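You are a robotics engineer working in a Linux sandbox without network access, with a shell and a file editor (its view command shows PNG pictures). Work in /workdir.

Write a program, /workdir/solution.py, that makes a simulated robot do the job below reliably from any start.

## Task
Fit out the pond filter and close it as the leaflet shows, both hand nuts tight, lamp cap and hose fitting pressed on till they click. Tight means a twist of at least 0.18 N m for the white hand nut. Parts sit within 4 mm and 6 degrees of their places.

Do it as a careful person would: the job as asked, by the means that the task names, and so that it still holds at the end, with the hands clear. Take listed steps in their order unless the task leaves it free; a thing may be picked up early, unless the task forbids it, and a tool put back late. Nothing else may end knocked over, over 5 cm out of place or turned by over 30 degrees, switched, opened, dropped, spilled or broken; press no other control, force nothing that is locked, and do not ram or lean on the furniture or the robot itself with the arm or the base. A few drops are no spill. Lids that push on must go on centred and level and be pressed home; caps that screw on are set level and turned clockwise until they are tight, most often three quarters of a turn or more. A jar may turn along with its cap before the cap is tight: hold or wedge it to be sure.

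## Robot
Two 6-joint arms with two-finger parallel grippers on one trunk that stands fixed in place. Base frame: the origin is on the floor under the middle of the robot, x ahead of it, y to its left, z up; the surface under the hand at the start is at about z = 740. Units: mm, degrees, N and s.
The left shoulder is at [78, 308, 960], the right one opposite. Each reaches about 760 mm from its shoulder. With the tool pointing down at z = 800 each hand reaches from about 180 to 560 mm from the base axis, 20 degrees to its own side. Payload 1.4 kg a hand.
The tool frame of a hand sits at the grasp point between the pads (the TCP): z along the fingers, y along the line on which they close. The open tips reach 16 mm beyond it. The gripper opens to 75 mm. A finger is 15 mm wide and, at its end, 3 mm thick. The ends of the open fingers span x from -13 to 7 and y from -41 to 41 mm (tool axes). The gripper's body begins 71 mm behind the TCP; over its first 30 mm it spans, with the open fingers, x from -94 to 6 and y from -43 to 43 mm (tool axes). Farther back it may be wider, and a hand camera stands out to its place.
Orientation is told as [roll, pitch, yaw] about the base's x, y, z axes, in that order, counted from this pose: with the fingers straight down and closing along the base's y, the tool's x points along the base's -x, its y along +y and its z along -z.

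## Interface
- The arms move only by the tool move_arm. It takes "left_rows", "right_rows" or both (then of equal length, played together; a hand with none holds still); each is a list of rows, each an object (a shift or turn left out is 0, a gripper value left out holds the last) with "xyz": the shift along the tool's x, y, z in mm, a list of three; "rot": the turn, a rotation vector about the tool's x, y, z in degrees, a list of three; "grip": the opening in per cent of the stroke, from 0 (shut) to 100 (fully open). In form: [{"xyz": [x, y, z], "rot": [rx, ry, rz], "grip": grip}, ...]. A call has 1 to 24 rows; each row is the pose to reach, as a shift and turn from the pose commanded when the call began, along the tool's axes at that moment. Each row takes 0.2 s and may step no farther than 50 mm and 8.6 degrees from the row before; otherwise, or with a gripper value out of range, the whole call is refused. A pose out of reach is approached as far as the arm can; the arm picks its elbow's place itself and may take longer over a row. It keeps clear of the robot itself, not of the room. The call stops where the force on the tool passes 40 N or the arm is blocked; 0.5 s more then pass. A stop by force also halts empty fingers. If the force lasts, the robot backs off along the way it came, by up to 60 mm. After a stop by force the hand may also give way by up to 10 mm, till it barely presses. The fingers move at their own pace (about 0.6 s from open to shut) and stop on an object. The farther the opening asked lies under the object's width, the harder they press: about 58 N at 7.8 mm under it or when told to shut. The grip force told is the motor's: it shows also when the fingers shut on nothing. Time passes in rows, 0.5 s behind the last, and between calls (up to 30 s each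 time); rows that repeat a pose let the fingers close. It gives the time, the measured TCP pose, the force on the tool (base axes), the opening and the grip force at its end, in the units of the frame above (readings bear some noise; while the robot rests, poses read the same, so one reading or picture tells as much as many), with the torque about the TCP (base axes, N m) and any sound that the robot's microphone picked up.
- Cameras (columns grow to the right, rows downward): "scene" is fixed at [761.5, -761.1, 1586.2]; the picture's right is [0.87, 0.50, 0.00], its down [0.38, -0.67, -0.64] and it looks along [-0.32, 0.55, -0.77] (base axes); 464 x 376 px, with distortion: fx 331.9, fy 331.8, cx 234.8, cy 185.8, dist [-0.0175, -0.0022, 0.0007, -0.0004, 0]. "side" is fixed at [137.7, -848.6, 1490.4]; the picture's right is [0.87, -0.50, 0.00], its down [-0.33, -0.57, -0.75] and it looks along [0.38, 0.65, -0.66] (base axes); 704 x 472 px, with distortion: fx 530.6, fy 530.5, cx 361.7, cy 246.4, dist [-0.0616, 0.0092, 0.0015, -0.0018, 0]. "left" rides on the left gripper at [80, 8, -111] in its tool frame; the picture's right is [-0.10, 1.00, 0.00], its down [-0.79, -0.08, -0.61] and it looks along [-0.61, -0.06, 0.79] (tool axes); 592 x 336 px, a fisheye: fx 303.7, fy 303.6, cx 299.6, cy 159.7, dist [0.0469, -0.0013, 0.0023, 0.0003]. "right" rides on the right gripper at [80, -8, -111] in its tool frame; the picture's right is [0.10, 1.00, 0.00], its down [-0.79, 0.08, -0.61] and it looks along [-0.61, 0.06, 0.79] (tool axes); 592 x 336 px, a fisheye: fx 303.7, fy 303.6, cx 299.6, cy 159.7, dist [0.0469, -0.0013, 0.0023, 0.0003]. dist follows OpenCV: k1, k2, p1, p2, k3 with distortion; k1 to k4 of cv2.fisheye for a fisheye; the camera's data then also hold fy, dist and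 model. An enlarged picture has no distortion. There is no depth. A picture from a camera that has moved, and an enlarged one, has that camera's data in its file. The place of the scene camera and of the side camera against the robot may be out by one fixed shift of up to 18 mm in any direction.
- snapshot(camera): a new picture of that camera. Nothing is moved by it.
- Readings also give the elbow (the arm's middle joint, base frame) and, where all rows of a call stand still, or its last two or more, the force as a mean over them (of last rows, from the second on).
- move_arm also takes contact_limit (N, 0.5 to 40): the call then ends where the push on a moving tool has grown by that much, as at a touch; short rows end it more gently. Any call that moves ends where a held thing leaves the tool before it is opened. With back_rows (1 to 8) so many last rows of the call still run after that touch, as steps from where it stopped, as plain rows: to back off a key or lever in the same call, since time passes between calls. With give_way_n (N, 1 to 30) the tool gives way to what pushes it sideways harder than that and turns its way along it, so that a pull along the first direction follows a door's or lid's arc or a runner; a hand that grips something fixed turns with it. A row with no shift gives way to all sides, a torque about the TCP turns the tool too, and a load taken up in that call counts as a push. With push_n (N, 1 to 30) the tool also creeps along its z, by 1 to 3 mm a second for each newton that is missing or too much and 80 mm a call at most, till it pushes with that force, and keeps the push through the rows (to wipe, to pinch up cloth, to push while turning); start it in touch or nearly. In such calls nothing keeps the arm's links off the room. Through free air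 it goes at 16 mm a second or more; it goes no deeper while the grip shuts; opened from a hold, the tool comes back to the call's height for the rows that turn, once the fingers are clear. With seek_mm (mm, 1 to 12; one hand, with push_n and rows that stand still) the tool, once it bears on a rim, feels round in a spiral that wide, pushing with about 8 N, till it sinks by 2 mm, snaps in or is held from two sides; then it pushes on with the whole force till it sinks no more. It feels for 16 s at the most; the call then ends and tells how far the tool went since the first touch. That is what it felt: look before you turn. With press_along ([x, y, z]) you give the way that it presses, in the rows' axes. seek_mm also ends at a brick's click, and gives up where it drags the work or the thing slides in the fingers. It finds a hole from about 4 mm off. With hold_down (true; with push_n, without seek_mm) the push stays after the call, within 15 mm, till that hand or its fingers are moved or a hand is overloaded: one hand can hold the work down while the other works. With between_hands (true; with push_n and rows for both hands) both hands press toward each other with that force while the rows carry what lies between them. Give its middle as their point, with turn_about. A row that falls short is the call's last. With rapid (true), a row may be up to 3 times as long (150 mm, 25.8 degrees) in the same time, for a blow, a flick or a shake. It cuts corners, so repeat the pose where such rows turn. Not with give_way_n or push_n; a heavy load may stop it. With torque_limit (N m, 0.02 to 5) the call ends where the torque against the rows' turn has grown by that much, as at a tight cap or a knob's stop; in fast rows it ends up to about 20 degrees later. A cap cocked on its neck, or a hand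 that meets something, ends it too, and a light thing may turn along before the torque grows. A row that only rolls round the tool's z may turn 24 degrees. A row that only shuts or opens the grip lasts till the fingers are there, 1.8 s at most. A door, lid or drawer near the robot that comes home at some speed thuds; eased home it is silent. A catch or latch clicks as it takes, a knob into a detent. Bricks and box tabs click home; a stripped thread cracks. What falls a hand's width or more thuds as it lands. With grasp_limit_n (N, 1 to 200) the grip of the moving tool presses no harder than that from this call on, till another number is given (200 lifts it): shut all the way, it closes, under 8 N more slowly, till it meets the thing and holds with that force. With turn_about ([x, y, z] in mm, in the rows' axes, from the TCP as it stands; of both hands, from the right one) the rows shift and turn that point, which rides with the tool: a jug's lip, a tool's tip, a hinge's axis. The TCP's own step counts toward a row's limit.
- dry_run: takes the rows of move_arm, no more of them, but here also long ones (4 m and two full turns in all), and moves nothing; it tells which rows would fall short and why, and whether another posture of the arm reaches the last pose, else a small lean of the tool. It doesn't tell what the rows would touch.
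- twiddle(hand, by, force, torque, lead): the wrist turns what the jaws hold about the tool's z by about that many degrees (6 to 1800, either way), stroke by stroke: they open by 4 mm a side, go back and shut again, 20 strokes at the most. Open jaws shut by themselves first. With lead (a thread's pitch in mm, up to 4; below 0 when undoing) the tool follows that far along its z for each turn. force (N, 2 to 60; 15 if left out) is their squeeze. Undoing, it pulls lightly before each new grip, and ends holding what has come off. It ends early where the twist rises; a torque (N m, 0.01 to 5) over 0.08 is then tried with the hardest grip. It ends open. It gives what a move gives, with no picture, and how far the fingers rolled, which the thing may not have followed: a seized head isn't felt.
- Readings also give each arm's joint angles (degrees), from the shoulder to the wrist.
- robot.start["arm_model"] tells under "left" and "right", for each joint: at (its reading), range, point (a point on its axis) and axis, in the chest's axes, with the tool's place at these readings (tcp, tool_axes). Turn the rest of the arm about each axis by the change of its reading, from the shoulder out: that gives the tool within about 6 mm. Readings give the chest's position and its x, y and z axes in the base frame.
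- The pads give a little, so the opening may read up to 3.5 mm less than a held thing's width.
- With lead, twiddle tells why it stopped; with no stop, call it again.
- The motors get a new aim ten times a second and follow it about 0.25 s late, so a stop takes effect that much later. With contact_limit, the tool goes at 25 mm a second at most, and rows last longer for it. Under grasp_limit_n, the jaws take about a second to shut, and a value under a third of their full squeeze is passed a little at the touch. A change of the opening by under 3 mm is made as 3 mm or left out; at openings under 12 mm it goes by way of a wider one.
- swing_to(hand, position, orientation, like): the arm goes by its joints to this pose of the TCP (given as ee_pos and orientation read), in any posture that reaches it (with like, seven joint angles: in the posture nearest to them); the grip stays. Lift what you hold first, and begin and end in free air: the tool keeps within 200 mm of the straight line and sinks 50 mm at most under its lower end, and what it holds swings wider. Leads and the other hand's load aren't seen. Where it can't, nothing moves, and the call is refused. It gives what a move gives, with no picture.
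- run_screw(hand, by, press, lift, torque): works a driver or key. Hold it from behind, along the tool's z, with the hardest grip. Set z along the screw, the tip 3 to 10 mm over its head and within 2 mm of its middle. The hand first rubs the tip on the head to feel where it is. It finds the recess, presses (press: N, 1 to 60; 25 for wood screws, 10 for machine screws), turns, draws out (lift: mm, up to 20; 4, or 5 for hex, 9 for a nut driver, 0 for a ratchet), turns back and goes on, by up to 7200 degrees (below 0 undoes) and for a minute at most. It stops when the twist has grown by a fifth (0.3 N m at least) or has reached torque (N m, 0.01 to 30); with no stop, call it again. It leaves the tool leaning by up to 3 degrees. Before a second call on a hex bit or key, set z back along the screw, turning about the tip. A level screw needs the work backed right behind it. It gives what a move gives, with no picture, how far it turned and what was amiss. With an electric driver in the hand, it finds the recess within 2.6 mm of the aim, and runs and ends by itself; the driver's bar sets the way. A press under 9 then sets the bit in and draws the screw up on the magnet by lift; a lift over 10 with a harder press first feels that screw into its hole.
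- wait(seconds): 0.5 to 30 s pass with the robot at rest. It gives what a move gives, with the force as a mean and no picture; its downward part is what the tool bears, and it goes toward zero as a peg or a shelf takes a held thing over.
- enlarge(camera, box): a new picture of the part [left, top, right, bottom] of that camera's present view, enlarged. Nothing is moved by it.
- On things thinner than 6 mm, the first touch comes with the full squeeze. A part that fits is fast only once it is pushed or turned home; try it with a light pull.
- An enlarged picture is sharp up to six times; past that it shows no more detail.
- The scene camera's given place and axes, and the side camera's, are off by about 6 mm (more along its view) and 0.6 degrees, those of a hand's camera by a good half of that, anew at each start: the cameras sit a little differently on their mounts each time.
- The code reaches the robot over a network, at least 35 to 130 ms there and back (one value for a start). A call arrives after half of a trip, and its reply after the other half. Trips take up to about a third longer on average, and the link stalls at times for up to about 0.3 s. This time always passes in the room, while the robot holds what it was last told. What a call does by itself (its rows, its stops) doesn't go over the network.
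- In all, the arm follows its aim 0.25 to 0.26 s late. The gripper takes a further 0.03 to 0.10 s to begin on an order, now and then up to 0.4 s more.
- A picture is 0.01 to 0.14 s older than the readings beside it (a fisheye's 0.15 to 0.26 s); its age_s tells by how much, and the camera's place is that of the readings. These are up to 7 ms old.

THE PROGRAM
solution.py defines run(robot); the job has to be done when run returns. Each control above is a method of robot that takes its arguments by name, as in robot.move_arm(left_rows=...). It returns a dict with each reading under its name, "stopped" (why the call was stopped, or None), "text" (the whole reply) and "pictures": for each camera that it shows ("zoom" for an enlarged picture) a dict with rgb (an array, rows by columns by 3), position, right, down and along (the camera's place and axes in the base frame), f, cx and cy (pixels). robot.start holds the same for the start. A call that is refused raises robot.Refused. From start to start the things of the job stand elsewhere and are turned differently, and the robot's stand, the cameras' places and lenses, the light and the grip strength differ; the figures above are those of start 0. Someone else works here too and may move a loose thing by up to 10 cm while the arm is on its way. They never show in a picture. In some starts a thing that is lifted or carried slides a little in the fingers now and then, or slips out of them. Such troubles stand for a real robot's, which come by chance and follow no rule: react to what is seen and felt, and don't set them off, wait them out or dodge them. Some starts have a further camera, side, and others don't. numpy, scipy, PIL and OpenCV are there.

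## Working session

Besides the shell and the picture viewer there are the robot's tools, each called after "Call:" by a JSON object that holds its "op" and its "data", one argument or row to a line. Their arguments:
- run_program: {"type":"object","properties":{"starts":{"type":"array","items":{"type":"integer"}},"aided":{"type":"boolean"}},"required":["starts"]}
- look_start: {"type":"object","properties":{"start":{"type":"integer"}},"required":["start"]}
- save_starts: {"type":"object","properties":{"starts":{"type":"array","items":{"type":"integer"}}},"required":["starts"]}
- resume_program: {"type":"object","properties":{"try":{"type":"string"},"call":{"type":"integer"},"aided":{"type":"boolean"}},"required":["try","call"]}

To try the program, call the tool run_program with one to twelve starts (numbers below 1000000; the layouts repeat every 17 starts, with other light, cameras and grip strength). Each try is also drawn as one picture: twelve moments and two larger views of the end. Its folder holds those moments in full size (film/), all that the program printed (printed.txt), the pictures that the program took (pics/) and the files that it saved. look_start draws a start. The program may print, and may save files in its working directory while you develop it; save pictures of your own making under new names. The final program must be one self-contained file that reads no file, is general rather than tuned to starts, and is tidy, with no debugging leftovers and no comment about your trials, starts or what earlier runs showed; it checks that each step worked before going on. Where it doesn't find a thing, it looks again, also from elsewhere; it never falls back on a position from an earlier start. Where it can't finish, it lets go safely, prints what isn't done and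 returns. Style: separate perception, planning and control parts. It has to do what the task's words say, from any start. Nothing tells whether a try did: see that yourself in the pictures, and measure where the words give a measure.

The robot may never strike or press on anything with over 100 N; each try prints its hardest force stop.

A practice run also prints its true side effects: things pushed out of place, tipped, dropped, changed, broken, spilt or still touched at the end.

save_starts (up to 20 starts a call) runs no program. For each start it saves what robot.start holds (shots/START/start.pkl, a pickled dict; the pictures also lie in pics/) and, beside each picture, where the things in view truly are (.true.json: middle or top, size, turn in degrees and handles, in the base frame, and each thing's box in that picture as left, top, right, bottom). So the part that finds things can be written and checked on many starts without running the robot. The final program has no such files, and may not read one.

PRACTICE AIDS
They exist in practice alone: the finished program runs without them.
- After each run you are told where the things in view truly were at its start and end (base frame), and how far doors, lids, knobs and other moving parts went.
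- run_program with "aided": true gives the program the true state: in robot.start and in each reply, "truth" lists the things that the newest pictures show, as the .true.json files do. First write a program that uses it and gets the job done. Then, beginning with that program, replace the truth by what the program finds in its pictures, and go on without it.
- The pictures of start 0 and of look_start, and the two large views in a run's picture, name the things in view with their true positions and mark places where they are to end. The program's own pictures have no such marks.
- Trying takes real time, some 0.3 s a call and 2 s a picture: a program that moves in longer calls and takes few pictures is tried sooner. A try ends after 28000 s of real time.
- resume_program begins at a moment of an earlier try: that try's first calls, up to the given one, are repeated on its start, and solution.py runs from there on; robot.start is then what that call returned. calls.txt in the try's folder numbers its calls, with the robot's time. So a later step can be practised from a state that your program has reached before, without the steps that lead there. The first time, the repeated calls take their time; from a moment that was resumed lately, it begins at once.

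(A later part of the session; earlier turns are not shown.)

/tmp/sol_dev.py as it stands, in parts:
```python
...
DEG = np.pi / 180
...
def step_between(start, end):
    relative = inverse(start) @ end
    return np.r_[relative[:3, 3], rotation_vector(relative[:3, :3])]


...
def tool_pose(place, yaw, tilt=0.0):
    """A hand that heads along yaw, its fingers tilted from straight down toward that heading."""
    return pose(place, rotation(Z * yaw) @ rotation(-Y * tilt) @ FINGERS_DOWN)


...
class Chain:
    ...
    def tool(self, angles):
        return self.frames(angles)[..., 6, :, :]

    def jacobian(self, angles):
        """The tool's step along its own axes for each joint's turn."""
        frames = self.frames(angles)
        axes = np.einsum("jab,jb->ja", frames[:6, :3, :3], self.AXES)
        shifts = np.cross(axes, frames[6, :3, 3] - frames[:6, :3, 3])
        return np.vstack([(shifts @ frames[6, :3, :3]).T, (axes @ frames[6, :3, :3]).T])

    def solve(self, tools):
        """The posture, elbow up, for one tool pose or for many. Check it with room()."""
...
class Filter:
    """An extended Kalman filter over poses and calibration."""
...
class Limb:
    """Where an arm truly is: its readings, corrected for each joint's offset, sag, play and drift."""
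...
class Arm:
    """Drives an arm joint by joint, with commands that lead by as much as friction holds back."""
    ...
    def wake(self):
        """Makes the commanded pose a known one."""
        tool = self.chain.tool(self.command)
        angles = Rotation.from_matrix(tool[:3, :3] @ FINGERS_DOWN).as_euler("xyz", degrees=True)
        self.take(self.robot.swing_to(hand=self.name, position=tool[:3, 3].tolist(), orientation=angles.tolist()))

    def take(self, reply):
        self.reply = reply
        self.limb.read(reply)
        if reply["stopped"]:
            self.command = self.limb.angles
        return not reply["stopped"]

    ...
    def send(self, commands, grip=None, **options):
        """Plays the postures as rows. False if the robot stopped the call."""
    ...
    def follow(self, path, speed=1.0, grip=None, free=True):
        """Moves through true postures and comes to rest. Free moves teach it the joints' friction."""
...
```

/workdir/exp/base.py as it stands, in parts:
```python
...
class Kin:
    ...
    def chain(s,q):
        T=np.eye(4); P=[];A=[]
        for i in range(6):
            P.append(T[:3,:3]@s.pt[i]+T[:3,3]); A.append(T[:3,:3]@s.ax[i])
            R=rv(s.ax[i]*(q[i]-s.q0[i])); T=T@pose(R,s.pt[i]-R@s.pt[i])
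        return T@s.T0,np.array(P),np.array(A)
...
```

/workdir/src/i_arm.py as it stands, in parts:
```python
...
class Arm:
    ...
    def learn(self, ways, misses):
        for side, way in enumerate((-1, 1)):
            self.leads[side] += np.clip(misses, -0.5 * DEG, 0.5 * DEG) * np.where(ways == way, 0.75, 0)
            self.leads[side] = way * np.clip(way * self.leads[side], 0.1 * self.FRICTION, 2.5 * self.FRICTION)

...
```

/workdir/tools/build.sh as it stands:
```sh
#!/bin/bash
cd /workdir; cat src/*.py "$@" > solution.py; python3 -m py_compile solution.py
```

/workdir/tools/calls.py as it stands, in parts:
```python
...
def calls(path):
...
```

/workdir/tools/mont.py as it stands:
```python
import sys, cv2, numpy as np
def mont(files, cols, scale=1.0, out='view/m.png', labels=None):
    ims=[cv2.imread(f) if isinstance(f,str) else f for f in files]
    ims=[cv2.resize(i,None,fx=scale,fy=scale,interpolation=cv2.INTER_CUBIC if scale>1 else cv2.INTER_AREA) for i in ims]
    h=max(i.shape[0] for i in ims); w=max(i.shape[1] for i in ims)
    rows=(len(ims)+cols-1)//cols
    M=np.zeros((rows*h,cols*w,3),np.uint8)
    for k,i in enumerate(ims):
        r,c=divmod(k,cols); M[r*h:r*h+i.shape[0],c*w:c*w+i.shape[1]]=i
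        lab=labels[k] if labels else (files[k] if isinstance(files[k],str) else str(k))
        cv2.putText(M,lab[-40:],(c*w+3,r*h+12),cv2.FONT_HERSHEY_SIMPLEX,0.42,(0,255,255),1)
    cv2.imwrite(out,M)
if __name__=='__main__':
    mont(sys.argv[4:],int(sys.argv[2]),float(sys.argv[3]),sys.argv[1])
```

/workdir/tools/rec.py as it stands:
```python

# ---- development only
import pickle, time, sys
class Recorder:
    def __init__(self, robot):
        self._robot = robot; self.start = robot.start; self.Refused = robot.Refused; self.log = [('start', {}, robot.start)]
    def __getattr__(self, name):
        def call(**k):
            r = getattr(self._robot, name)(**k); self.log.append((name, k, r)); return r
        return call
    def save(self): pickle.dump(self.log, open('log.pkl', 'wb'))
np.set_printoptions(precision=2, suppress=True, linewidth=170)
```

View /workdir/view/m.png

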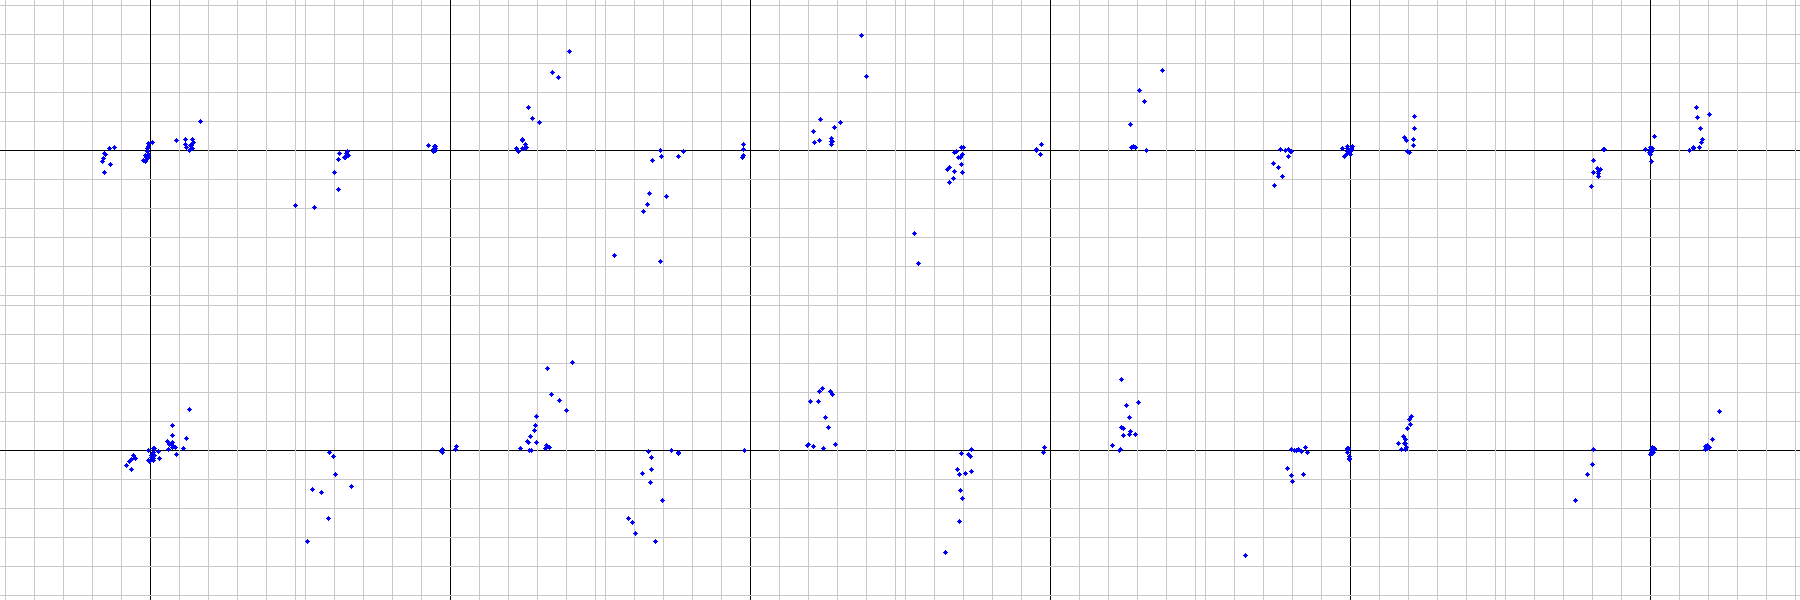

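```bash
cd /workdir; cat > exp/e6.py <<'E'
def run(robot):
    robot=Recorder(robot); K=Filter(); out={}
    A={n:Arm(robot,Limb(n,robot.start,K)) for n in('left','right')}
    def P(n,x,y,z,yaw,tilt):
        s=1 if n=='left' else -1; return A[n].chain.solve(tool_pose((x,s*y,z),s*yaw*DEG,tilt*DEG))
    for n,a in A.items(): a.wake(); a.follow([P(n,270,380,1050,-10,15)])
    for n,a in A.items():
        rng=np.random.default_rng(0)
        for mode in ('run1','run2','runfast','dither','pulse'):
            lead=a.leads.copy(); bias=lead.mean(0); d=np.array([1,1,-1,-1,1,1]); L=np.where(d>0,lead[1],lead[0]); Lb=np.where(d>0,lead[0],lead[1]); F=(lead[1]-lead[0])/2; pl=lead.copy()
            for tgt in range(3):
                t=P(n,450+rng.normal()*20,100+rng.normal()*20,960+rng.normal()*10,-20,30); a.follow([t])
                for it in range(5):
                    if it==3: t=t+rng.normal(size=6)*.1*DEG
                    if mode in('run1','run2','runfast'):
                        b={'run1':1.0,'run2':2.0,'runfast':1.0}[mode]*DEG
                        ramp=[t+L] if mode=='runfast' else [t-d*b*k+L for k in(.6,.3,0)]
                        a.send([t-d*b+Lb]*3+ramp+[t+L]*3+[t+bias]); L=L+(t-a.limb.angles)*.9
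                    elif mode=='dither':
                        a.send([t+bias+d*(-1)**k*F*s for k,s in enumerate(np.linspace(1.9,.9,16))]+[t+bias]); bias=bias+(t-a.limb.angles)*.7
                    else:
                        e=t-a.limb.angles; w=np.sign(e)*(abs(e)>.03*DEG)
                        a.send([a.limb.angles+bias+w*F*1.5+e*1.5,t+bias])
                    out.setdefault((mode,it),[]).append(np.r_[(a.limb.angles-t)/DEG,np.linalg.norm(step_between(a.chain.tool(t),a.limb.frame)[:3])])
        for k in range(3):
            a.follow([t]); q=a.limb.angles; c=q+a.leads.mean(0); h=c.copy(); h[1]=q[1]+a.leads[1,1]+.9*DEG; c[1]+=.9*DEG; a.send([h]*3+[c]); print('drop',(a.limb.angles-q)/DEG)
        a.follow([P(n,270,380,1050,-10,15)])
    for k,v in out.items(): print(k,np.sqrt(np.mean(np.square(v),0)))
    robot.save()
E
tools/build.sh tools/rec.py exp/e6.py
```

```text
(no output)
```

Call:
{"op": "run_program", "data": {
  "starts": [9,10]
}}

```text
start 9: the program ran to its end; ended at 495 s after 198 calls; force stops 0; side effects: none; picture: runs/009_start9/film.png
truly, at the start (base frame, mm): filter tank middle [494.0, 55.0, 804.0], turned -100.0 degrees; yellow divider middle [227.0, 111.0, 792.0], turned -6.0 degrees; white divider middle [271.0, 106.0, 792.0], turned -6.0 degrees; grey standpipe middle [471.0, 393.0, 784.0], turned -131.0 degrees; orange cartridge middle [349.0, 177.0, 786.0], turned -101.0 degrees; purple cartridge middle [394.0, 294.0, 786.0], turned 29.0 degrees; blue filter pad middle [542.0, 288.0, 787.0], turned -75.0 degrees; red filter pad middle [262.0, 507.0, 787.0], turned -78.0 degrees; green filter pad middle [570.0, 449.0, 787.0], turned -32.0 degrees; black filter brush middle [256.0, 262.0,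 786.0], turned 140.0 degrees; black filter brush middle [249.0, 433.0, 786.0], turned -17.0 degrees; black filter brush middle [385.0, 502.0, 786.0], turned -177.0 degrees; green filter lid middle [405.0, -214.0, 755.0], turned 1.0 degrees; ultraviolet lamp middle [235.0, -1.0, 801.0], turned -96.0 degrees; white hand nut middle [538.0, -422.0, 749.0], turned -64.0 degrees; white hand nut middle [398.0, -391.0, 749.0], turned 80.0 degrees
truly, at the end (base frame, mm): filter tank middle [494.0, 55.0, 804.0], turned -100.0 degrees; yellow divider middle [227.0, 111.0, 792.0], turned -6.0 degrees; white divider middle [271.0, 106.0, 792.0], turned -6.0 degrees; grey standpipe middle [471.0, 393.0, 784.0], turned -131.0 degrees; orange cartridge middle [349.0, 177.0, 786.0], turned -101.0 degrees; purple cartridge middle [394.0, 294.0, 786.0], turned 29.0 degrees; blue filter pad middle [542.0, 288.0, 787.0], turned -75.0 degrees; red filter pad middle [262.0, 507.0, 787.0], turned -78.0 degrees; green filter pad middle [570.0, 449.0, 787.0], turned -32.0 degrees; black filter brush middle [256.0, 262.0, 786.0], turned 140.0 degrees; black filter brush middle [249.0, 433.0, 786.0], turned -17.0 degrees; black filter brush middle [385.0, 502.0, 786.0], turned -177.0 degrees; green filter lid middle [405.0, -214.0, 755.0], turned 1.0 degrees; ultraviolet lamp middle [235.0, -1.0, 801.0], turned -96.0 degrees; white hand nut middle [538.0, -422.0, 749.0], turned -64.0 degrees; white hand nut middle [398.0, -391.0, 749.0], turned 80.0 degrees
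drop [ 0.    0.99  0.05 -0.08 -0.03  0.01]
drop [-0.05  1.44  0.06 -0.04 -0.    0.  ]
drop [ 0.09  1.45  0.08 -0.1  -0.03  0.03]
drop [ 0.01  1.24 -0.05  0.03  0.01  0.01]
drop [-0.02  0.88 -0.06  0.04  0.05 -0.01]
drop [ 0.04  1.   -0.    0.04  0.01 -0.02]
('run1', 0) [0.08 0.18 0.43 0.37 0.15 0.09 2.6 ]
('run1', 1) [0.15 0.16 0.27 0.26 0.2  0.13 2.11]
('run1', 2) [0.1  0.13 0.2  0.16 0.15 0.15 1.51]
('run1', 3) [0.04 0.11 0.22 0.21 0.14 0.13 1.99]
('run1', 4) [0.07 0.12 0.3  0.17 0.12 0.11 2.17]
('run2', 0) [0.1  0.17 0.27 0.11 0.17 0.14 1.55]
('run2', 1) [0.05 0.15 0.27 0.16 0.17 0.13 1.24]
('run2', 2) [0.11 0.24 0.37 0.22 0.18 0.08 1.7 ]
('run2', 3) [0.06 0.23 0.47 0.32 0.11 0.14 1.92]
('run2', 4) [0.12 0.23 0.33 0.35 0.13 0.17 1.35]
('runfast', 0) [0.24 0.35 0.62 0.48 0.19 0.19 2.35]
('runfast', 1) [0.09 0.35 0.44 0.3  0.16 0.18 1.66]
('runfast', 2) [0.09 0.43 0.63 0.32 0.1  0.11 2.33]
('runfast', 3) [0.1  0.17 0.26 0.22 0.08 0.17 1.61]
('runfast', 4) [0.09 0.5  0.61 0.36 0.11 0.21 2.19]
('dither', 0) [0.1  0.2  0.18 0.2  0.13 0.11 2.24]
('dither', 1) [0.11 0.23 0.34 0.23 0.07 0.1  2.01]
('dither', 2) [0.07 0.31 0.42 0.28 0.09 0.05 1.74]
('dither', 3) [0.09 0.27 0.43 0.25 0.08 0.08 1.52]
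('dither', 4) [0.1  0.13 0.26 0.16 0.02 0.09 1.41]
('pulse', 0) [0.1  0.15 0.2  0.19 0.12 0.09 1.51]
('pulse', 1) [0.1  0.18 0.07 0.12 0.1  0.07 1.67]
('pulse', 2) [0.14 0.15 0.07 0.14 0.1  0.08 1.62]
('pulse', 3) [0.06 0.18 0.06 0.22 0.05 0.1  1.45]
('pulse', 4) [0.1  0.15 0.07 0.16 0.09 0.04 1.21]

start 10: the program ran to its end; ended at 485 s after 198 calls; force stops 0; side effects: none; picture: runs/009_start10/film.png
truly, at the start (base frame, mm): filter tank middle [410.0, -86.0, 804.0], turned -91.0 degrees; yellow divider middle [236.0, -8.0, 792.0], turned -3.0 degrees; white divider middle [280.0, -10.0, 792.0], turned -3.0 degrees; grey standpipe middle [595.0, 189.0, 784.0], turned 157.0 degrees; orange cartridge middle [206.0, 366.0, 786.0], turned 56.0 degrees; purple cartridge middle [415.0, 375.0, 786.0], turned 169.0 degrees; blue filter pad middle [541.0, 327.0, 787.0], turned 48.0 degrees; red filter pad middle [561.0, 45.0, 787.0], turned -171.0 degrees; green filter pad middle [479.0, 192.0, 787.0], turned -106.0 degrees; black filter brush middle [575.0, -184.0, 786.0], turned -165.0 degrees; black filter brush middle [336.0, 259.0, 786.0], turned -172.0 degrees; black filter brush middle [308.0, 167.0, 786.0], turned 174.0 degrees; green filter lid middle [435.0, -363.0, 755.0], turned 2.0 degrees; ultraviolet lamp middle [250.0, -119.0, 801.0], turned -93.0 degrees; white hand nut middle [309.0, -590.0, 749.0], turned -2.0 degrees; white hand nut middle [288.0, -532.0, 749.0], turned 115.0 degrees
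truly, at the end (base frame, mm): filter tank middle [410.0, -86.0, 804.0], turned -91.0 degrees; yellow divider middle [236.0, -8.0, 792.0], turned -3.0 degrees; white divider middle [280.0, -10.0, 792.0], turned -3.0 degrees; grey standpipe middle [595.0, 189.0, 784.0], turned 157.0 degrees; orange cartridge middle [206.0, 366.0, 786.0], turned 56.0 degrees; purple cartridge middle [415.0, 375.0, 786.0], turned 169.0 degrees; blue filter pad middle [541.0, 327.0, 787.0], turned 48.0 degrees; red filter pad middle [561.0, 45.0, 787.0], turned -171.0 degrees; green filter pad middle [479.0, 192.0, 787.0], turned -106.0 degrees; black filter brush middle [575.0, -184.0, 786.0], turned -165.0 degrees; black filter brush middle [336.0, 259.0, 786.0], turned -172.0 degrees; black filter brush middle [308.0, 167.0, 786.0], turned 174.0 degrees; green filter lid middle [435.0, -363.0, 755.0], turned 2.0 degrees; ultraviolet lamp middle [250.0, -119.0, 801.0], turned -93.0 degrees; white hand nut middle [309.0, -590.0, 749.0], turned -2.0 degrees; white hand nut middle [288.0, -532.0, 749.0], turned 115.0 degrees
drop [-0.04  1.21 -0.03  0.03  0.04  0.02]
drop [-0.    0.82 -0.03  0.04  0.01  0.01]
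drop [-0.12  0.83 -0.06  0.01  0.01  0.  ]
drop [ 0.03  1.33  0.04 -0.09 -0.02  0.02]
drop [ 0.02  1.61  0.01 -0.   -0.06 -0.01]
drop [ 0.01  1.36  0.09 -0.07 -0.01  0.02]
('run1', 0) [0.14 0.19 0.42 0.27 0.21 0.16 3.51]
('run1', 1) [0.1  0.15 0.3  0.23 0.15 0.14 1.85]
('run1', 2) [0.07 0.12 0.24 0.17 0.24 0.12 1.41]
('run1', 3) [0.14 0.23 0.44 0.27 0.2  0.15 1.45]
('run1', 4) [0.1  0.19 0.46 0.38 0.12 0.11 1.88]
('run2', 0) [0.18 0.18 0.38 0.27 0.15 0.15 1.93]
('run2', 1) [0.13 0.09 0.24 0.24 0.11 0.11 1.27]
('run2', 2) [0.13 0.22 0.39 0.33 0.14 0.12 1.31]
('run2', 3) [0.08 0.24 0.42 0.37 0.21 0.13 1.12]
('run2', 4) [0.1  0.19 0.28 0.26 0.19 0.15 1.2 ]
('runfast', 0) [0.22 0.13 0.31 0.14 0.27 0.15 2.36]
('runfast', 1) [0.06 0.2  0.2  0.25 0.1  0.12 1.06]
('runfast', 2) [0.12 0.26 0.43 0.25 0.2  0.25 1.64]
('runfast', 3) [0.11 0.23 0.22 0.21 0.13 0.08 1.83]
('runfast', 4) [0.18 0.25 0.39 0.26 0.1  0.18 2.14]
('dither', 0) [0.11 0.15 0.29 0.26 0.15 0.11 2.05]
('dither', 1) [0.12 0.24 0.15 0.21 0.09 0.09 1.63]
('dither', 2) [0.12 0.08 0.23 0.23 0.06 0.06 1.5 ]
('dither', 3) [0.1  0.23 0.37 0.19 0.1  0.13 2.66]
('dither', 4) [0.08 0.11 0.33 0.14 0.07 0.11 2.54]
('pulse', 0) [0.15 0.13 0.3  0.09 0.06 0.11 2.56]
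('pulse', 1) [0.15 0.13 0.56 0.37 0.05 0.08 3.27]
('pulse', 2) [0.13 0.11 0.39 0.14 0.05 0.09 2.78]
('pulse', 3) [0.13 0.09 0.32 0.14 0.09 0.09 2.23]
('pulse', 4) [0.11 0.1  0.24 0.11 0.08 0.05 2.04]
```

```bash
cd /workdir; cat > /tmp/a.py <<'E'
import sys; sys.path[:0]=['/workdir/tools']
from calls import *
C=[c for c in calls('runs/009_start10/log.pkl') if c[0]=='left']
L=pickle.load(open('runs/009_start10/log.pkl','rb')); ch=Limb('left',L[0][2],Filter()).chain
for i,(n,q0,cs,q1,r) in enumerate(C[1:56]):
    if i%18>11: continue
    k=-2 if len(cs)>3 else -1
    h=cs[-2] if abs(cs[-2]-cs[-3]).max()<1e-3 else cs[-3]
    T=ch.tool(q1*DEG); F=ch.jacobian(q1*DEG).T@np.r_[np.array(r['left_wrist_force'])@T[:3,:3]/1000,np.array(r['left_wrist_torque'])@T[:3,:3]]
    print(len(cs),'lag',h-q1,'q',q1,'relax',cs[-1]-q1,'%.1f'%r['time_s'])
print(r['text'])
E
python3 /tmp/a.py
```

```text
17 lag [-0.27  1.08 -0.89 -1.78  1.06 -0.77] q [-28.33  19.95  -3.21  44.92   4.    -7.03] relax [ 0.11 -0.22 -0.   -0.97  0.06 -0.  ] 10.8
10 lag [ 0.41  1.4  -1.26 -1.11  1.16  0.76] q [-28.24  19.63  -2.84  44.25   3.89  -7.02] relax [ 0.02  0.1  -0.37 -0.3   0.17 -0.01] 13.3
10 lag [ 0.49  1.4  -1.22 -1.3   1.3   0.74] q [-28.23  19.58  -3.1   43.99   3.9   -7.03] relax [ 0.01  0.14 -0.11 -0.04  0.17 -0.  ] 15.9
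10 lag [ 0.47  1.42 -1.2  -1.42  1.45  0.86] q [-28.12  19.55  -3.11  43.91   3.9   -7.17] relax [-0.1   0.17 -0.1   0.04  0.17  0.14] 18.4
10 lag [ 0.46  1.33 -0.93 -1.8   1.32  0.61] q [-28.11  19.61  -3.32  44.28   4.27  -6.89] relax [-0.1   0.06  0.15 -0.2  -0.11 -0.21] 21.0
10 lag [ 0.57  1.38 -1.21 -1.21  1.39  0.72] q [-28.23  19.48  -2.8   43.33   4.08  -7.21] relax [ 0.02  0.2  -0.38  0.75  0.07  0.1 ] 23.6
6 lag [-0.31 -1.78  0.86 -1.09  0.9  -0.74] q [-31.45  16.06   3.6   41.47   5.83  -9.97] relax [ 0.   -0.62  0.01 -0.09 -0.11  0.04] 25.3
10 lag [ 0.67  1.51 -1.29 -1.3   1.2   0.7 ] q [-31.55  15.3    3.8   41.41   5.88  -9.93] relax [ 0.03  0.29 -0.23  0.15 -0.18  0.01] 27.9
10 lag [ 0.74  1.46 -1.56 -1.32  1.    0.88] q [-31.52  15.48   3.98  41.39   5.9  -10.11] relax [-0.    0.11 -0.41  0.17 -0.2   0.2 ] 30.4
10 lag [ 0.6   1.22 -1.21 -1.34  1.24  0.73] q [-31.3   15.67   3.36  41.39   5.47  -9.81] relax [-0.22 -0.09  0.2   0.17  0.23 -0.11] 33.0
10 lag [ 0.74  1.18 -1.16 -1.45  1.17  0.8 ] q [-31.79  15.49   3.49  41.4    5.69 -10.03] relax [ 0.04  0.08 -0.05  0.08 -0.05  0.08] 35.5
10 lag [ 0.64  1.21 -1.25 -1.22  1.33  0.7 ] q [-31.58  15.39   3.65  41.07   5.48  -9.88] relax [-0.17  0.17 -0.2   0.41  0.16 -0.07] 38.1
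6 lag [-0.2  -1.8   1.14  0.67  0.94 -0.76] q [-30.59  16.57   1.87  42.38   5.21  -9.08] relax [ 0.07 -0.38  0.13 -0.42 -0.08 -0.06] 54.5
10 lag [ 0.42  1.3  -1.3  -1.22  0.96  0.67] q [-30.68  16.32   2.28  42.09   5.19  -9.11] relax [ 0.15 -0.12 -0.29 -0.13 -0.06 -0.03] 57.0
10 lag [ 0.41  1.23 -1.21 -1.3   0.95  0.78] q [-30.49  16.37   2.1   42.03   5.22  -9.2 ] relax [-0.04 -0.17 -0.1  -0.07 -0.09  0.06] 59.6
10 lag [ 0.56  1.53 -1.59 -1.17  0.87  0.88] q [-30.62  16.01   2.55  41.82   5.29  -9.21] relax [ 0.1   0.19 -0.55  0.14 -0.17  0.07] 62.1
10 lag [ 0.47  1.27 -1.21 -1.41  1.23  0.88] q [-30.51  16.52   1.82  42.21   4.89  -9.08] relax [-0.12 -0.35  0.16 -0.2   0.26 -0.03] 64.7
10 lag [ 0.48  1.46 -1.65 -1.15  1.14  0.82] q [-30.58  16.12   2.56  41.75   5.29  -9.01] relax [-0.04  0.06 -0.58  0.27 -0.14 -0.1 ] 67.3
5 lag [ 0.23  1.43 -1.41  1.48 -1.04  0.55] q [-29.24  16.38   0.88  42.48   4.53  -7.89] relax [ 0.01 -0.09 -0.28  0.55 -0.02 -0.16] 68.9
10 lag [ 0.43  1.19 -1.04 -1.7   1.23  0.76] q [-29.18  16.75   0.08  43.7    4.52  -7.93] relax [-0.1  -0.36  0.39 -0.5  -0.01 -0.12] 71.4
10 lag [ 0.52  1.3  -1.32 -1.28  1.01  0.75] q [-29.31  16.42   0.88  42.8    4.8   -7.99] relax [ 0.04 -0.02 -0.4   0.4  -0.29 -0.06] 74.0
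10 lag [ 0.59  1.57 -1.45 -1.27  1.06  0.92] q [-29.3   16.22   0.81  43.13   4.57  -8.17] relax [ 0.03  0.17 -0.33  0.07 -0.06  0.13] 76.6
10 lag [ 0.7   1.13 -0.97 -1.6   1.06  0.74] q [-29.19  16.79   0.34  43.63   4.67  -7.81] relax [ 0.06 -0.52  0.29 -0.3  -0.08 -0.21] 79.2
10 lag [ 0.52  1.53 -1.38 -1.45  1.33  0.68] q [-28.91  16.01   1.17  43.18   4.41  -7.9 ] relax [-0.22  0.26 -0.55  0.15  0.18 -0.12] 81.8
6 lag [-0.37 -2.09  1.3  -1.57  0.93 -0.75] q [-28.62  13.4    5.69  41.89   4.38  -7.61] relax [-0.1  -0.55  0.11 -0.38 -0.13  0.02] 98.0
8 lag [ 0.19  1.63 -1.87 -1.12  1.42  0.61] q [-28.63  12.76   6.48  41.43   3.89  -7.42] relax [-0.08  0.09 -0.68  0.08  0.36 -0.17] 100.2
8 lag [ 0.08  1.38 -1.7  -1.24  1.36  0.54] q [-28.63  13.22   5.81  41.52   4.38  -7.51] relax [-0.08 -0.36 -0.01 -0.01 -0.13 -0.08] 102.3
8 lag [ 0.31  1.07 -1.   -1.63  1.22  0.83] q [-28.98  13.32   5.2   41.79   4.52  -7.89] relax [ 0.27 -0.47  0.6  -0.28 -0.27  0.31] 104.5
8 lag [ 0.45  1.37 -1.19 -1.5   1.16  0.77] q [-28.86  12.59   5.96  41.26   4.32  -7.39] relax [ 0.21  0.14 -0.23  0.21 -0.2  -0.02] 106.7
8 lag [ 0.77  1.3  -1.14 -1.49  1.04  1.06] q [-29.03  12.92   5.81  41.32   4.38  -7.71] relax [ 0.38 -0.18 -0.08  0.15 -0.26  0.3 ] 108.8
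5 lag [ 0.46  1.17 -1.33 -1.33 -1.2   0.56] q [-27.93  16.54   3.32  40.52   3.9   -6.52] relax [ 0.13 -0.52 -0.06  0.04 -0.14 -0.22] 110.3
8 lag [ 0.63  1.25 -1.25 -1.36  1.06  0.89] q [-27.68  16.36   3.4   40.5    3.88  -6.62] relax [-0.06 -0.19 -0.23  0.25 -0.11 -0.11] 112.5
8 lag [ 0.67  1.37 -1.34 -1.35  1.07  0.85] q [-27.83  16.2    3.39  40.61   3.88  -6.7 ] relax [ 0.08 -0.02 -0.22  0.15 -0.12 -0.04] 114.7
8 lag [ 0.67  1.21 -1.13 -1.63  1.05  0.98] q [-27.8   16.46   3.09  40.91   3.91  -6.88] relax [ 0.05 -0.28  0.09 -0.15 -0.15  0.15] 116.8
8 lag [ 0.61  1.32 -1.15 -1.56  1.04  0.99] q [-27.57  16.34   3.35  40.36   3.9   -6.71] relax [-0.01 -0.04 -0.12  0.17 -0.13  0.04] 119.1
8 lag [ 0.79  1.71 -1.84 -1.17  1.11  0.99] q [-27.8   16.04   4.04  40.02   3.82  -6.69] relax [ 0.22  0.26 -0.81  0.51 -0.05  0.02] 121.2
8 lag [-0.57 -2.13  1.38 -1.7   1.18 -0.89] q [-29.58  17.66   3.45  39.59   4.71  -8.19] relax [-0.2  -0.34 -0.07 -0.24  0.08 -0.31] 136.3
time_s: 136.3
left_ee_pos: [437.5, 94.3, 948.4]
left_orientation: [0.1, -29.6, -20.2]
left_wrist_force: [0.2, 0.6, -1.1]
left_wrist_torque: [-0.04, 0.0, -0.03]
left_gripper_width: 75.0
left_grasp_force: 0.1
left_joint angles: [29.6, 17.7, 0.0, 93.5, 39.6, 94.7, 8.2]
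left_elbow: [147.0, 251.0, 1212.0]
right_ee_pos: [270.3, -380.1, 1050.2]
right_orientation: [0.0, -15.1, 9.9]
right_wrist_force: [-1.1, 0.5, 0.4]
right_wrist_torque: [0.0, 0.0, 0.0]
right_gripper_width: 75.0
right_grasp_force: 0.1
right_joint angles: [-21.0, -11.6, 0.0, 97.9, 80.7, 82.4, -29.9]
right_elbow: [29.0, -287.9, 1219.0]
left joints allow a turn about the tool's z of: [130.0, -110.0]
chest position: [-0.2, 0.2, 960.0]
chest axes: [[1.0, 0.0, 0.0], [0.0, 1.0, 0.0], [0.0, 0.0, 1.0]]
```

```bash
cd /workdir; cat > exp/e7.py <<'E'
def run(robot):
    robot=Recorder(robot); K=Filter(); n='left'
    a=Arm(robot,Limb(n,robot.start,K)); a.wake(); a.follow([a.chain.solve(tool_pose((400,250,1000),0,25*DEG))])
    def F(): return np.r_[a.reply['left_wrist_force'],a.reply['left_wrist_torque']]
    c=a.command.copy(); e=np.eye(6)*DEG
    def test(name,f,k=8):
        R=[];Q=[]
        for i in range(k): f(); R.append(F()); Q.append(a.limb.angles/DEG)
        print(name,'F',np.mean(R,0),'sd',np.std(R,0),'dq',np.std(np.diff(Q,axis=0),0)); return np.array(R)
    test('wait',lambda:a.take(robot.wait(seconds=2)))
    test('still',lambda:a.send([c]*10))
    test('tiny',lambda:a.send([c+.1*e[1]]+[c]*10))
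    print(test('small',lambda:a.send([c+.4*e[1]]+[c]*10))[:,:3].T)
    test('big',lambda:a.send([c+1*e[1],c-1*e[1]]+[c]*10))
    test('roll',lambda:a.send([c+.5*e[5],c-.5*e[5]]+[c]*10))
    test('wait',lambda:a.take(robot.wait(seconds=2)))
    for j in range(6):
        R=[]
        for s in(1,-1,-1,1,1,-1):
            a.send([c+s*e[j]*(.2 if j==0 else .6)]*10); T=a.limb.frame
            R.append(np.r_[s,(a.command-a.limb.angles)[j],a.chain.jacobian(a.limb.angles).T@np.r_[F()[:3]@T[:3,:3]/1000,F()[3:]@T[:3,:3]*1]*[1,1,1,1,1,1]])
        R=np.array(R); print(j,R[:,0]@R[:,2:]/(R[:,0]@R[:,1]))
    print(a.reply['text'][:900])
    robot.save()
E
tools/build.sh tools/rec.py exp/e7.py
```

```text
(no output)
```

Call:
{"op": "run_program", "data": {
  "starts": [11]
}}

```text
start 11: the program ran to its end; ended at 254 s after 94 calls; force stops 0; side effects: none; picture: runs/010_start11/film.png
truly, at the start (base frame, mm): filter tank middle [402.0, 72.0, 804.0], turned -93.0 degrees; yellow divider middle [224.0, 50.0, 792.0], turned 3.0 degrees; white divider middle [268.0, 53.0, 792.0], turned 3.0 degrees; grey standpipe middle [238.0, 249.0, 784.0], turned -97.0 degrees; orange cartridge middle [477.0, 503.0, 786.0], turned -152.0 degrees; purple cartridge middle [617.0, 489.0, 786.0], turned -88.0 degrees; blue filter pad middle [470.0, 386.0, 787.0], turned -76.0 degrees; red filter pad middle [560.0, 89.0, 787.0], turned -164.0 degrees; green filter pad middle [375.0, 286.0, 787.0], turned -97.0 degrees; black filter brush middle [668.0, 331.0, 786.0], turned 179.0 degrees; black filter brush middle [230.0, 411.0, 786.0], turned 173.0 degrees; black filter brush middle [327.0, 524.0, 786.0], turned -171.0 degrees; green filter lid middle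 [388.0, -199.0, 755.0], turned 3.0 degrees; ultraviolet lamp middle [250.0, -58.0, 801.0], turned -87.0 degrees; white hand nut middle [499.0, -467.0, 749.0], turned 154.0 degrees; white hand nut middle [385.0, -360.0, 749.0], turned -128.0 degrees
truly, at the end (base frame, mm): filter tank middle [402.0, 72.0, 804.0], turned -93.0 degrees; yellow divider middle [224.0, 50.0, 792.0], turned 3.0 degrees; white divider middle [268.0, 53.0, 792.0], turned 3.0 degrees; grey standpipe middle [238.0, 249.0, 784.0], turned -97.0 degrees; orange cartridge middle [477.0, 503.0, 786.0], turned -152.0 degrees; purple cartridge middle [617.0, 489.0, 786.0], turned -88.0 degrees; blue filter pad middle [470.0, 386.0, 787.0], turned -76.0 degrees; red filter pad middle [560.0, 89.0, 787.0], turned -164.0 degrees; green filter pad middle [375.0, 286.0, 787.0], turned -97.0 degrees; black filter brush middle [668.0, 331.0, 786.0], turned 179.0 degrees; black filter brush middle [230.0, 411.0, 786.0], turned 173.0 degrees; black filter brush middle [327.0, 524.0, 786.0], turned -171.0 degrees; green filter lid middle [388.0, -199.0, 755.0], turned 3.0 degrees; ultraviolet lamp middle [250.0, -58.0, 801.0], turned -87.0 degrees; white hand nut middle [499.0, -467.0, 749.0], turned 154.0 degrees; white hand nut middle [385.0, -360.0, 749.0], turned -128.0 degrees
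wait F [-0.09 -0.31 -0.04 -0.02  0.   -0.  ] sd [0.61 0.44 0.46 0.02 0.01 0.02] dq [0.01 0.01 0.01 0.01 0.01 0.  ]
still F [-0.34 -0.12 -0.1   0.01 -0.    0.01] sd [0.34 0.35 0.61 0.02 0.01 0.02] dq [0.01 0.   0.01 0.   0.   0.  ]
tiny F [ 0.16 -0.53  0.08 -0.02  0.01  0.  ] sd [0.77 0.45 0.56 0.02 0.02 0.01] dq [0.04 0.01 0.01 0.01 0.01 0.01]
small F [ 0.46 -0.11  0.17 -0.01  0.    0.01] sd [0.6  0.29 0.44 0.02 0.02 0.02] dq [0.07 0.01 0.02 0.01 0.   0.  ]
[[ 0.   1.1  0.   0.1 -0.4  1.4  0.5  1. ]
 [-0.3 -0.3  0.6  0.  -0.2 -0.4 -0.2 -0.1]
 [ 0.3  0.   0.1  0.5 -0.9  0.4  0.5  0.5]]
big F [ 1.42 -0.55  0.75 -0.    0.03  0.  ] sd [0.51 0.78 0.3  0.02 0.02 0.02] dq [0.1  0.02 0.02 0.03 0.07 0.05]
roll F [ 0.62 -0.09  0.45  0.01  0.02  0.01] sd [0.48 0.37 0.24 0.01 0.02 0.01] dq [0.05 0.01 0.02 0.02 0.01 0.03]
wait F [ 1.11 -0.13  0.61  0.02  0.03  0.  ] sd [0.49 0.38 0.38 0.02 0.01 0.01] dq [0.   0.02 0.01 0.02 0.   0.  ]
0 [-85.35 -17.08  14.7   19.81 -35.4  -15.15]
1 [ -3.72 -23.22  -5.23  13.11  -0.6    0.33]
2 [ -5.04 -23.87 -50.67 -30.92  -2.36  -1.87]
3 [  9.75 -11.94 -24.56 -16.94   4.88   1.99]
4 [ 1.91 -1.46 -9.9  -9.81 -2.1  -1.11]
5 [  3.22  -2.39 -16.52 -14.13   1.09  -2.51]
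time_s: 253.8
left_ee_pos: [399.7, 249.1, 999.8]
left_orientation: [0.0, -24.9, 0.1]
left_wrist_force: [-1.2, -0.1, 0.2]
left_mean force: [-0.37, 0.31, 0.12]
left_wrist_torque: [0.01, 0.02, -0.02]
left_gripper_width: 75.1
left_grasp_force: 0.1
left_joint angles: [9.4, 2.4, 0.0, 98.4, 54.5, 93.9, 8.6]
left_elbow: [91.1, 294.8, 1223.9]
right_ee_pos: [256.5, -86.7, 997.2]
right_orientation: [1.4, 0.2, 0.9]
right_wrist_force: [0.1, -0.8, -0.3]
right_mean force: [0.05, 0.02, 0.0]
right_wrist_torque: [0.01, -0.01, 0.04]
right_gripper_width: 75.1
right_grasp_force: 0.1
right_joint angles: [41.1, 10.3, 0.0, 89.5, 79.5, 88.9, 40.2]
right_elbow: [111.0, -256.0, 1220.0]
left joints allow a turn about the tool's z of: [130.0, -110.0]
chest position: [-0.1, 0.1, 960.0]
chest axes: [[1.0, 0.0, 0.0], [0.0, 1.0, 0.0], [0.0, 0.0, 1.0]]
```

```bash
cd /workdir; cat > /tmp/a.py <<'E'
import sys; sys.path[:0]=['/workdir/tools']
from calls import *
L=pickle.load(open('runs/010_start11/log.pkl','rb')); ch=Limb('left',L[0][2],Filter()).chain
C=calls('runs/010_start11/log.pkl')
R=[c for c in C if 'left_mean force' in c[4]]
M=np.array([c[4]['left_mean force'] for c in C[1:]]); Q=np.array([c[3] for c in C[1:]]); E=np.array([c[2][-1]-c[3] for c in C[1:]])
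for k,n in enumerate(('still','tiny','small','big','roll')): print(n,M[8*k:8*k+8].T.ravel(),'\n   J1',Q[8*k:8*k+8,0])
for j in range(6):
    s=np.array([1,-1,-1,1,1,-1]); m=M[40+6*j:46+6*j]; e=E[40+6*j:46+6*j,j]; f=s@m/(s@e); Tq=np.array([c[4]['left_wrist_torque'] for c in C[41+6*j:47+6*j]])
    T=ch.tool(Q[0]*DEG); J=np.kron(np.eye(2),T[:3,:3])@ch.jacobian(Q[0]*DEG); J[:3]/=1000
    print(j,'per deg',f,s@Tq/(s@e),'expected dir',-np.linalg.solve(J.T,np.eye(6)[j]*DEG*[80,80,80,10,10,10]),'res',(m-np.outer(e,f)).std(0))
E
python3 /tmp/a.py
```

```text
still [-0.12  0.01  0.01 -0.03 -0.05 -0.1   0.01  0.1  -0.1  -0.33 -0.08 -0.22 -0.12 -0.24 -0.1   0.03  0.03 -0.13 -0.02 -0.17 -0.04  0.09 -0.14  0.14] 
   J1 [-9.28 -9.28 -9.28 -9.27 -9.27 -9.27 -9.29 -9.29]
tiny [ 0.28 -0.55 -0.04 -0.37 -0.19 -0.12  0.72  0.46  0.09 -0.09 -0.21 -0.25 -0.16  0.18 -0.24 -0.16 -0.07 -0.48  0.03 -0.47 -0.05 -0.13  0.3   0.66] 
   J1 [-9.36 -9.3  -9.29 -9.26 -9.25 -9.29 -9.32 -9.36]
small [ 0.11  0.57  0.24  0.08  0.21  0.84  1.23  0.85 -0.35 -0.54 -0.04 -0.25  0.03 -0.19 -0.23 -0.28  0.    0.33  0.15  0.05  0.08  0.69  0.76  0.49] 
   J1 [-9.25 -9.22 -9.32 -9.24 -9.34 -9.34 -9.33 -9.23]
big [ 0.15  1.66  0.72  1.62  1.32  1.76  1.05  2.03 -0.28 -0.72 -0.69 -0.39 -0.35 -0.42 -0.24 -0.57  0.04  0.78  0.3   0.97  0.61  1.17  0.5   1.23] 
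   J1 [-9.24 -9.18 -9.09 -9.3  -9.21 -9.27 -9.27 -9.3 ]
roll [ 0.47  1.44  0.91  0.54  0.47  0.69  0.67  1.1  -0.17 -0.42 -0.54 -0.43 -0.06 -0.06 -0.17 -0.33  0.32  0.63  0.5   0.39  0.32  0.33  0.41  0.62] 
   J1 [-9.18 -9.17 -9.11 -9.06 -9.1  -9.19 -9.19 -9.18]
0 per deg [-0.77 -2.51  0.26] [ 0.1  -0.15  0.13] expected dir [-0.72 -4.38  0.    0.74 -0.12  0.13] res [0.34 0.09 0.25]
1 per deg [-0.56 -0.03  0.67] [0.02 0.03 0.  ] expected dir [-5.22  0.93 -0.27 -0.21 -1.26 -0.05] res [0.23 0.13 0.19]
2 per deg [ 1.42 -0.3   1.83] [-0.01 -0.02  0.01] expected dir [ 5.47 -1.    5.82  0.24  1.65  0.06] res [0.62 0.15 0.45]
3 per deg [0.62 0.05 0.21] [-0.01 -0.06 -0.02] expected dir [-0.02  0.04 -0.69 -0.03 -0.22 -0.01] res [0.1  0.08 0.12]
4 per deg [-0.33  0.05 -0.1 ] [-0.06 -0.03 -0.01] expected dir [ 0.04  0.23 -0.   -0.2   0.03 -0.08] res [0.3  0.05 0.3 ]
5 per deg [ 0.1  -0.33 -0.05] [-0.01 -0.01  0.04] expected dir [-0.08 -0.5   0.    0.01 -0.    0.17] res [0.3  0.07 0.32]
```

```bash
cd /workdir; cat > /tmp/a.py <<'E'
import sys; sys.path[:0]=['/workdir/tools']
from calls import *
from scipy.optimize import least_squares
D=[]
for f in('runs/010_start11/log.pkl',):
  L=pickle.load(open(f,'rb')); ch=Limb('left',L[0][2],Filter()).chain
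  for c in calls(f)[41:]: D.append((c[3]*DEG,(c[2][-1]-c[3])*DEG,np.array(c[4]['left_mean force']),np.array(c[4]['left_wrist_torque'])))
def pred(x,q,e):
    T=ch.tool(q); J=np.kron(np.eye(2),T[:3,:3])@ch.jacobian(q); J[:3]/=1000
    tau=-x[:6]*e; A=J.T@np.diag([1,1,1]+[x[6]]*3); w=np.linalg.solve(A.T@A+x[7]**2*np.eye(6),A.T@tau); return w[:3]+x[8:11],w[3:]*x[6]
def res(x): return np.concatenate([np.r_[pred(x,q,e)[0]-F,(pred(x,q,e)[1]-Tq)*10] for q,e,F,Tq in D])
for x0 in ([80,80,80,10,10,10,.05,.05,0,0,0],[80,80,80,10,10,10,.3,.1,0,0,0]):
    r=least_squares(res,x0,x_scale=np.abs(x0)+.1); print(r.x.round(3),r.fun.std())
q=D[0][0]
for j in range(6): print(j,*pred(np.r_[r.x[:8],0,0,0],q,np.eye(6)[j]*DEG))
E
python3 /tmp/a.py
```

```text
[-426.42  392.98  743.29  625.05  186.97  579.15    0.08    1.67   -0.02   -0.01   -0.14] 0.39847412012297295
[-426.33  392.89  743.09  624.87  186.91  579.     -0.08    1.67   -0.02   -0.01   -0.14] 0.3984741273799923
0 [0.13 0.86 0.  ] [-0.    0.    0.02]
1 [-0.11  0.02  0.74] [-0.   -0.01 -0.  ]
2 [ 0.96 -0.15  1.32] [-0.   -0.03 -0.  ]
3 [ 0.87 -0.14  0.19] [-0.   -0.02 -0.  ]
4 [-0.03 -0.18 -0.  ] [-0.01  0.   -0.  ]
5 [ 0.   -0.15 -0.  ] [-0.01  0.    0.02]
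```

```bash
cd /workdir
sed -i 's/np.where(ways == way, 0.75, 0)/np.where(ways == way, 0.2, 0)/' src/i_arm.py
python3 tools/mont.py view/m.png 5 0.62 runs/008_start1/pics/*zoom.png
```

```text
(no output)
```

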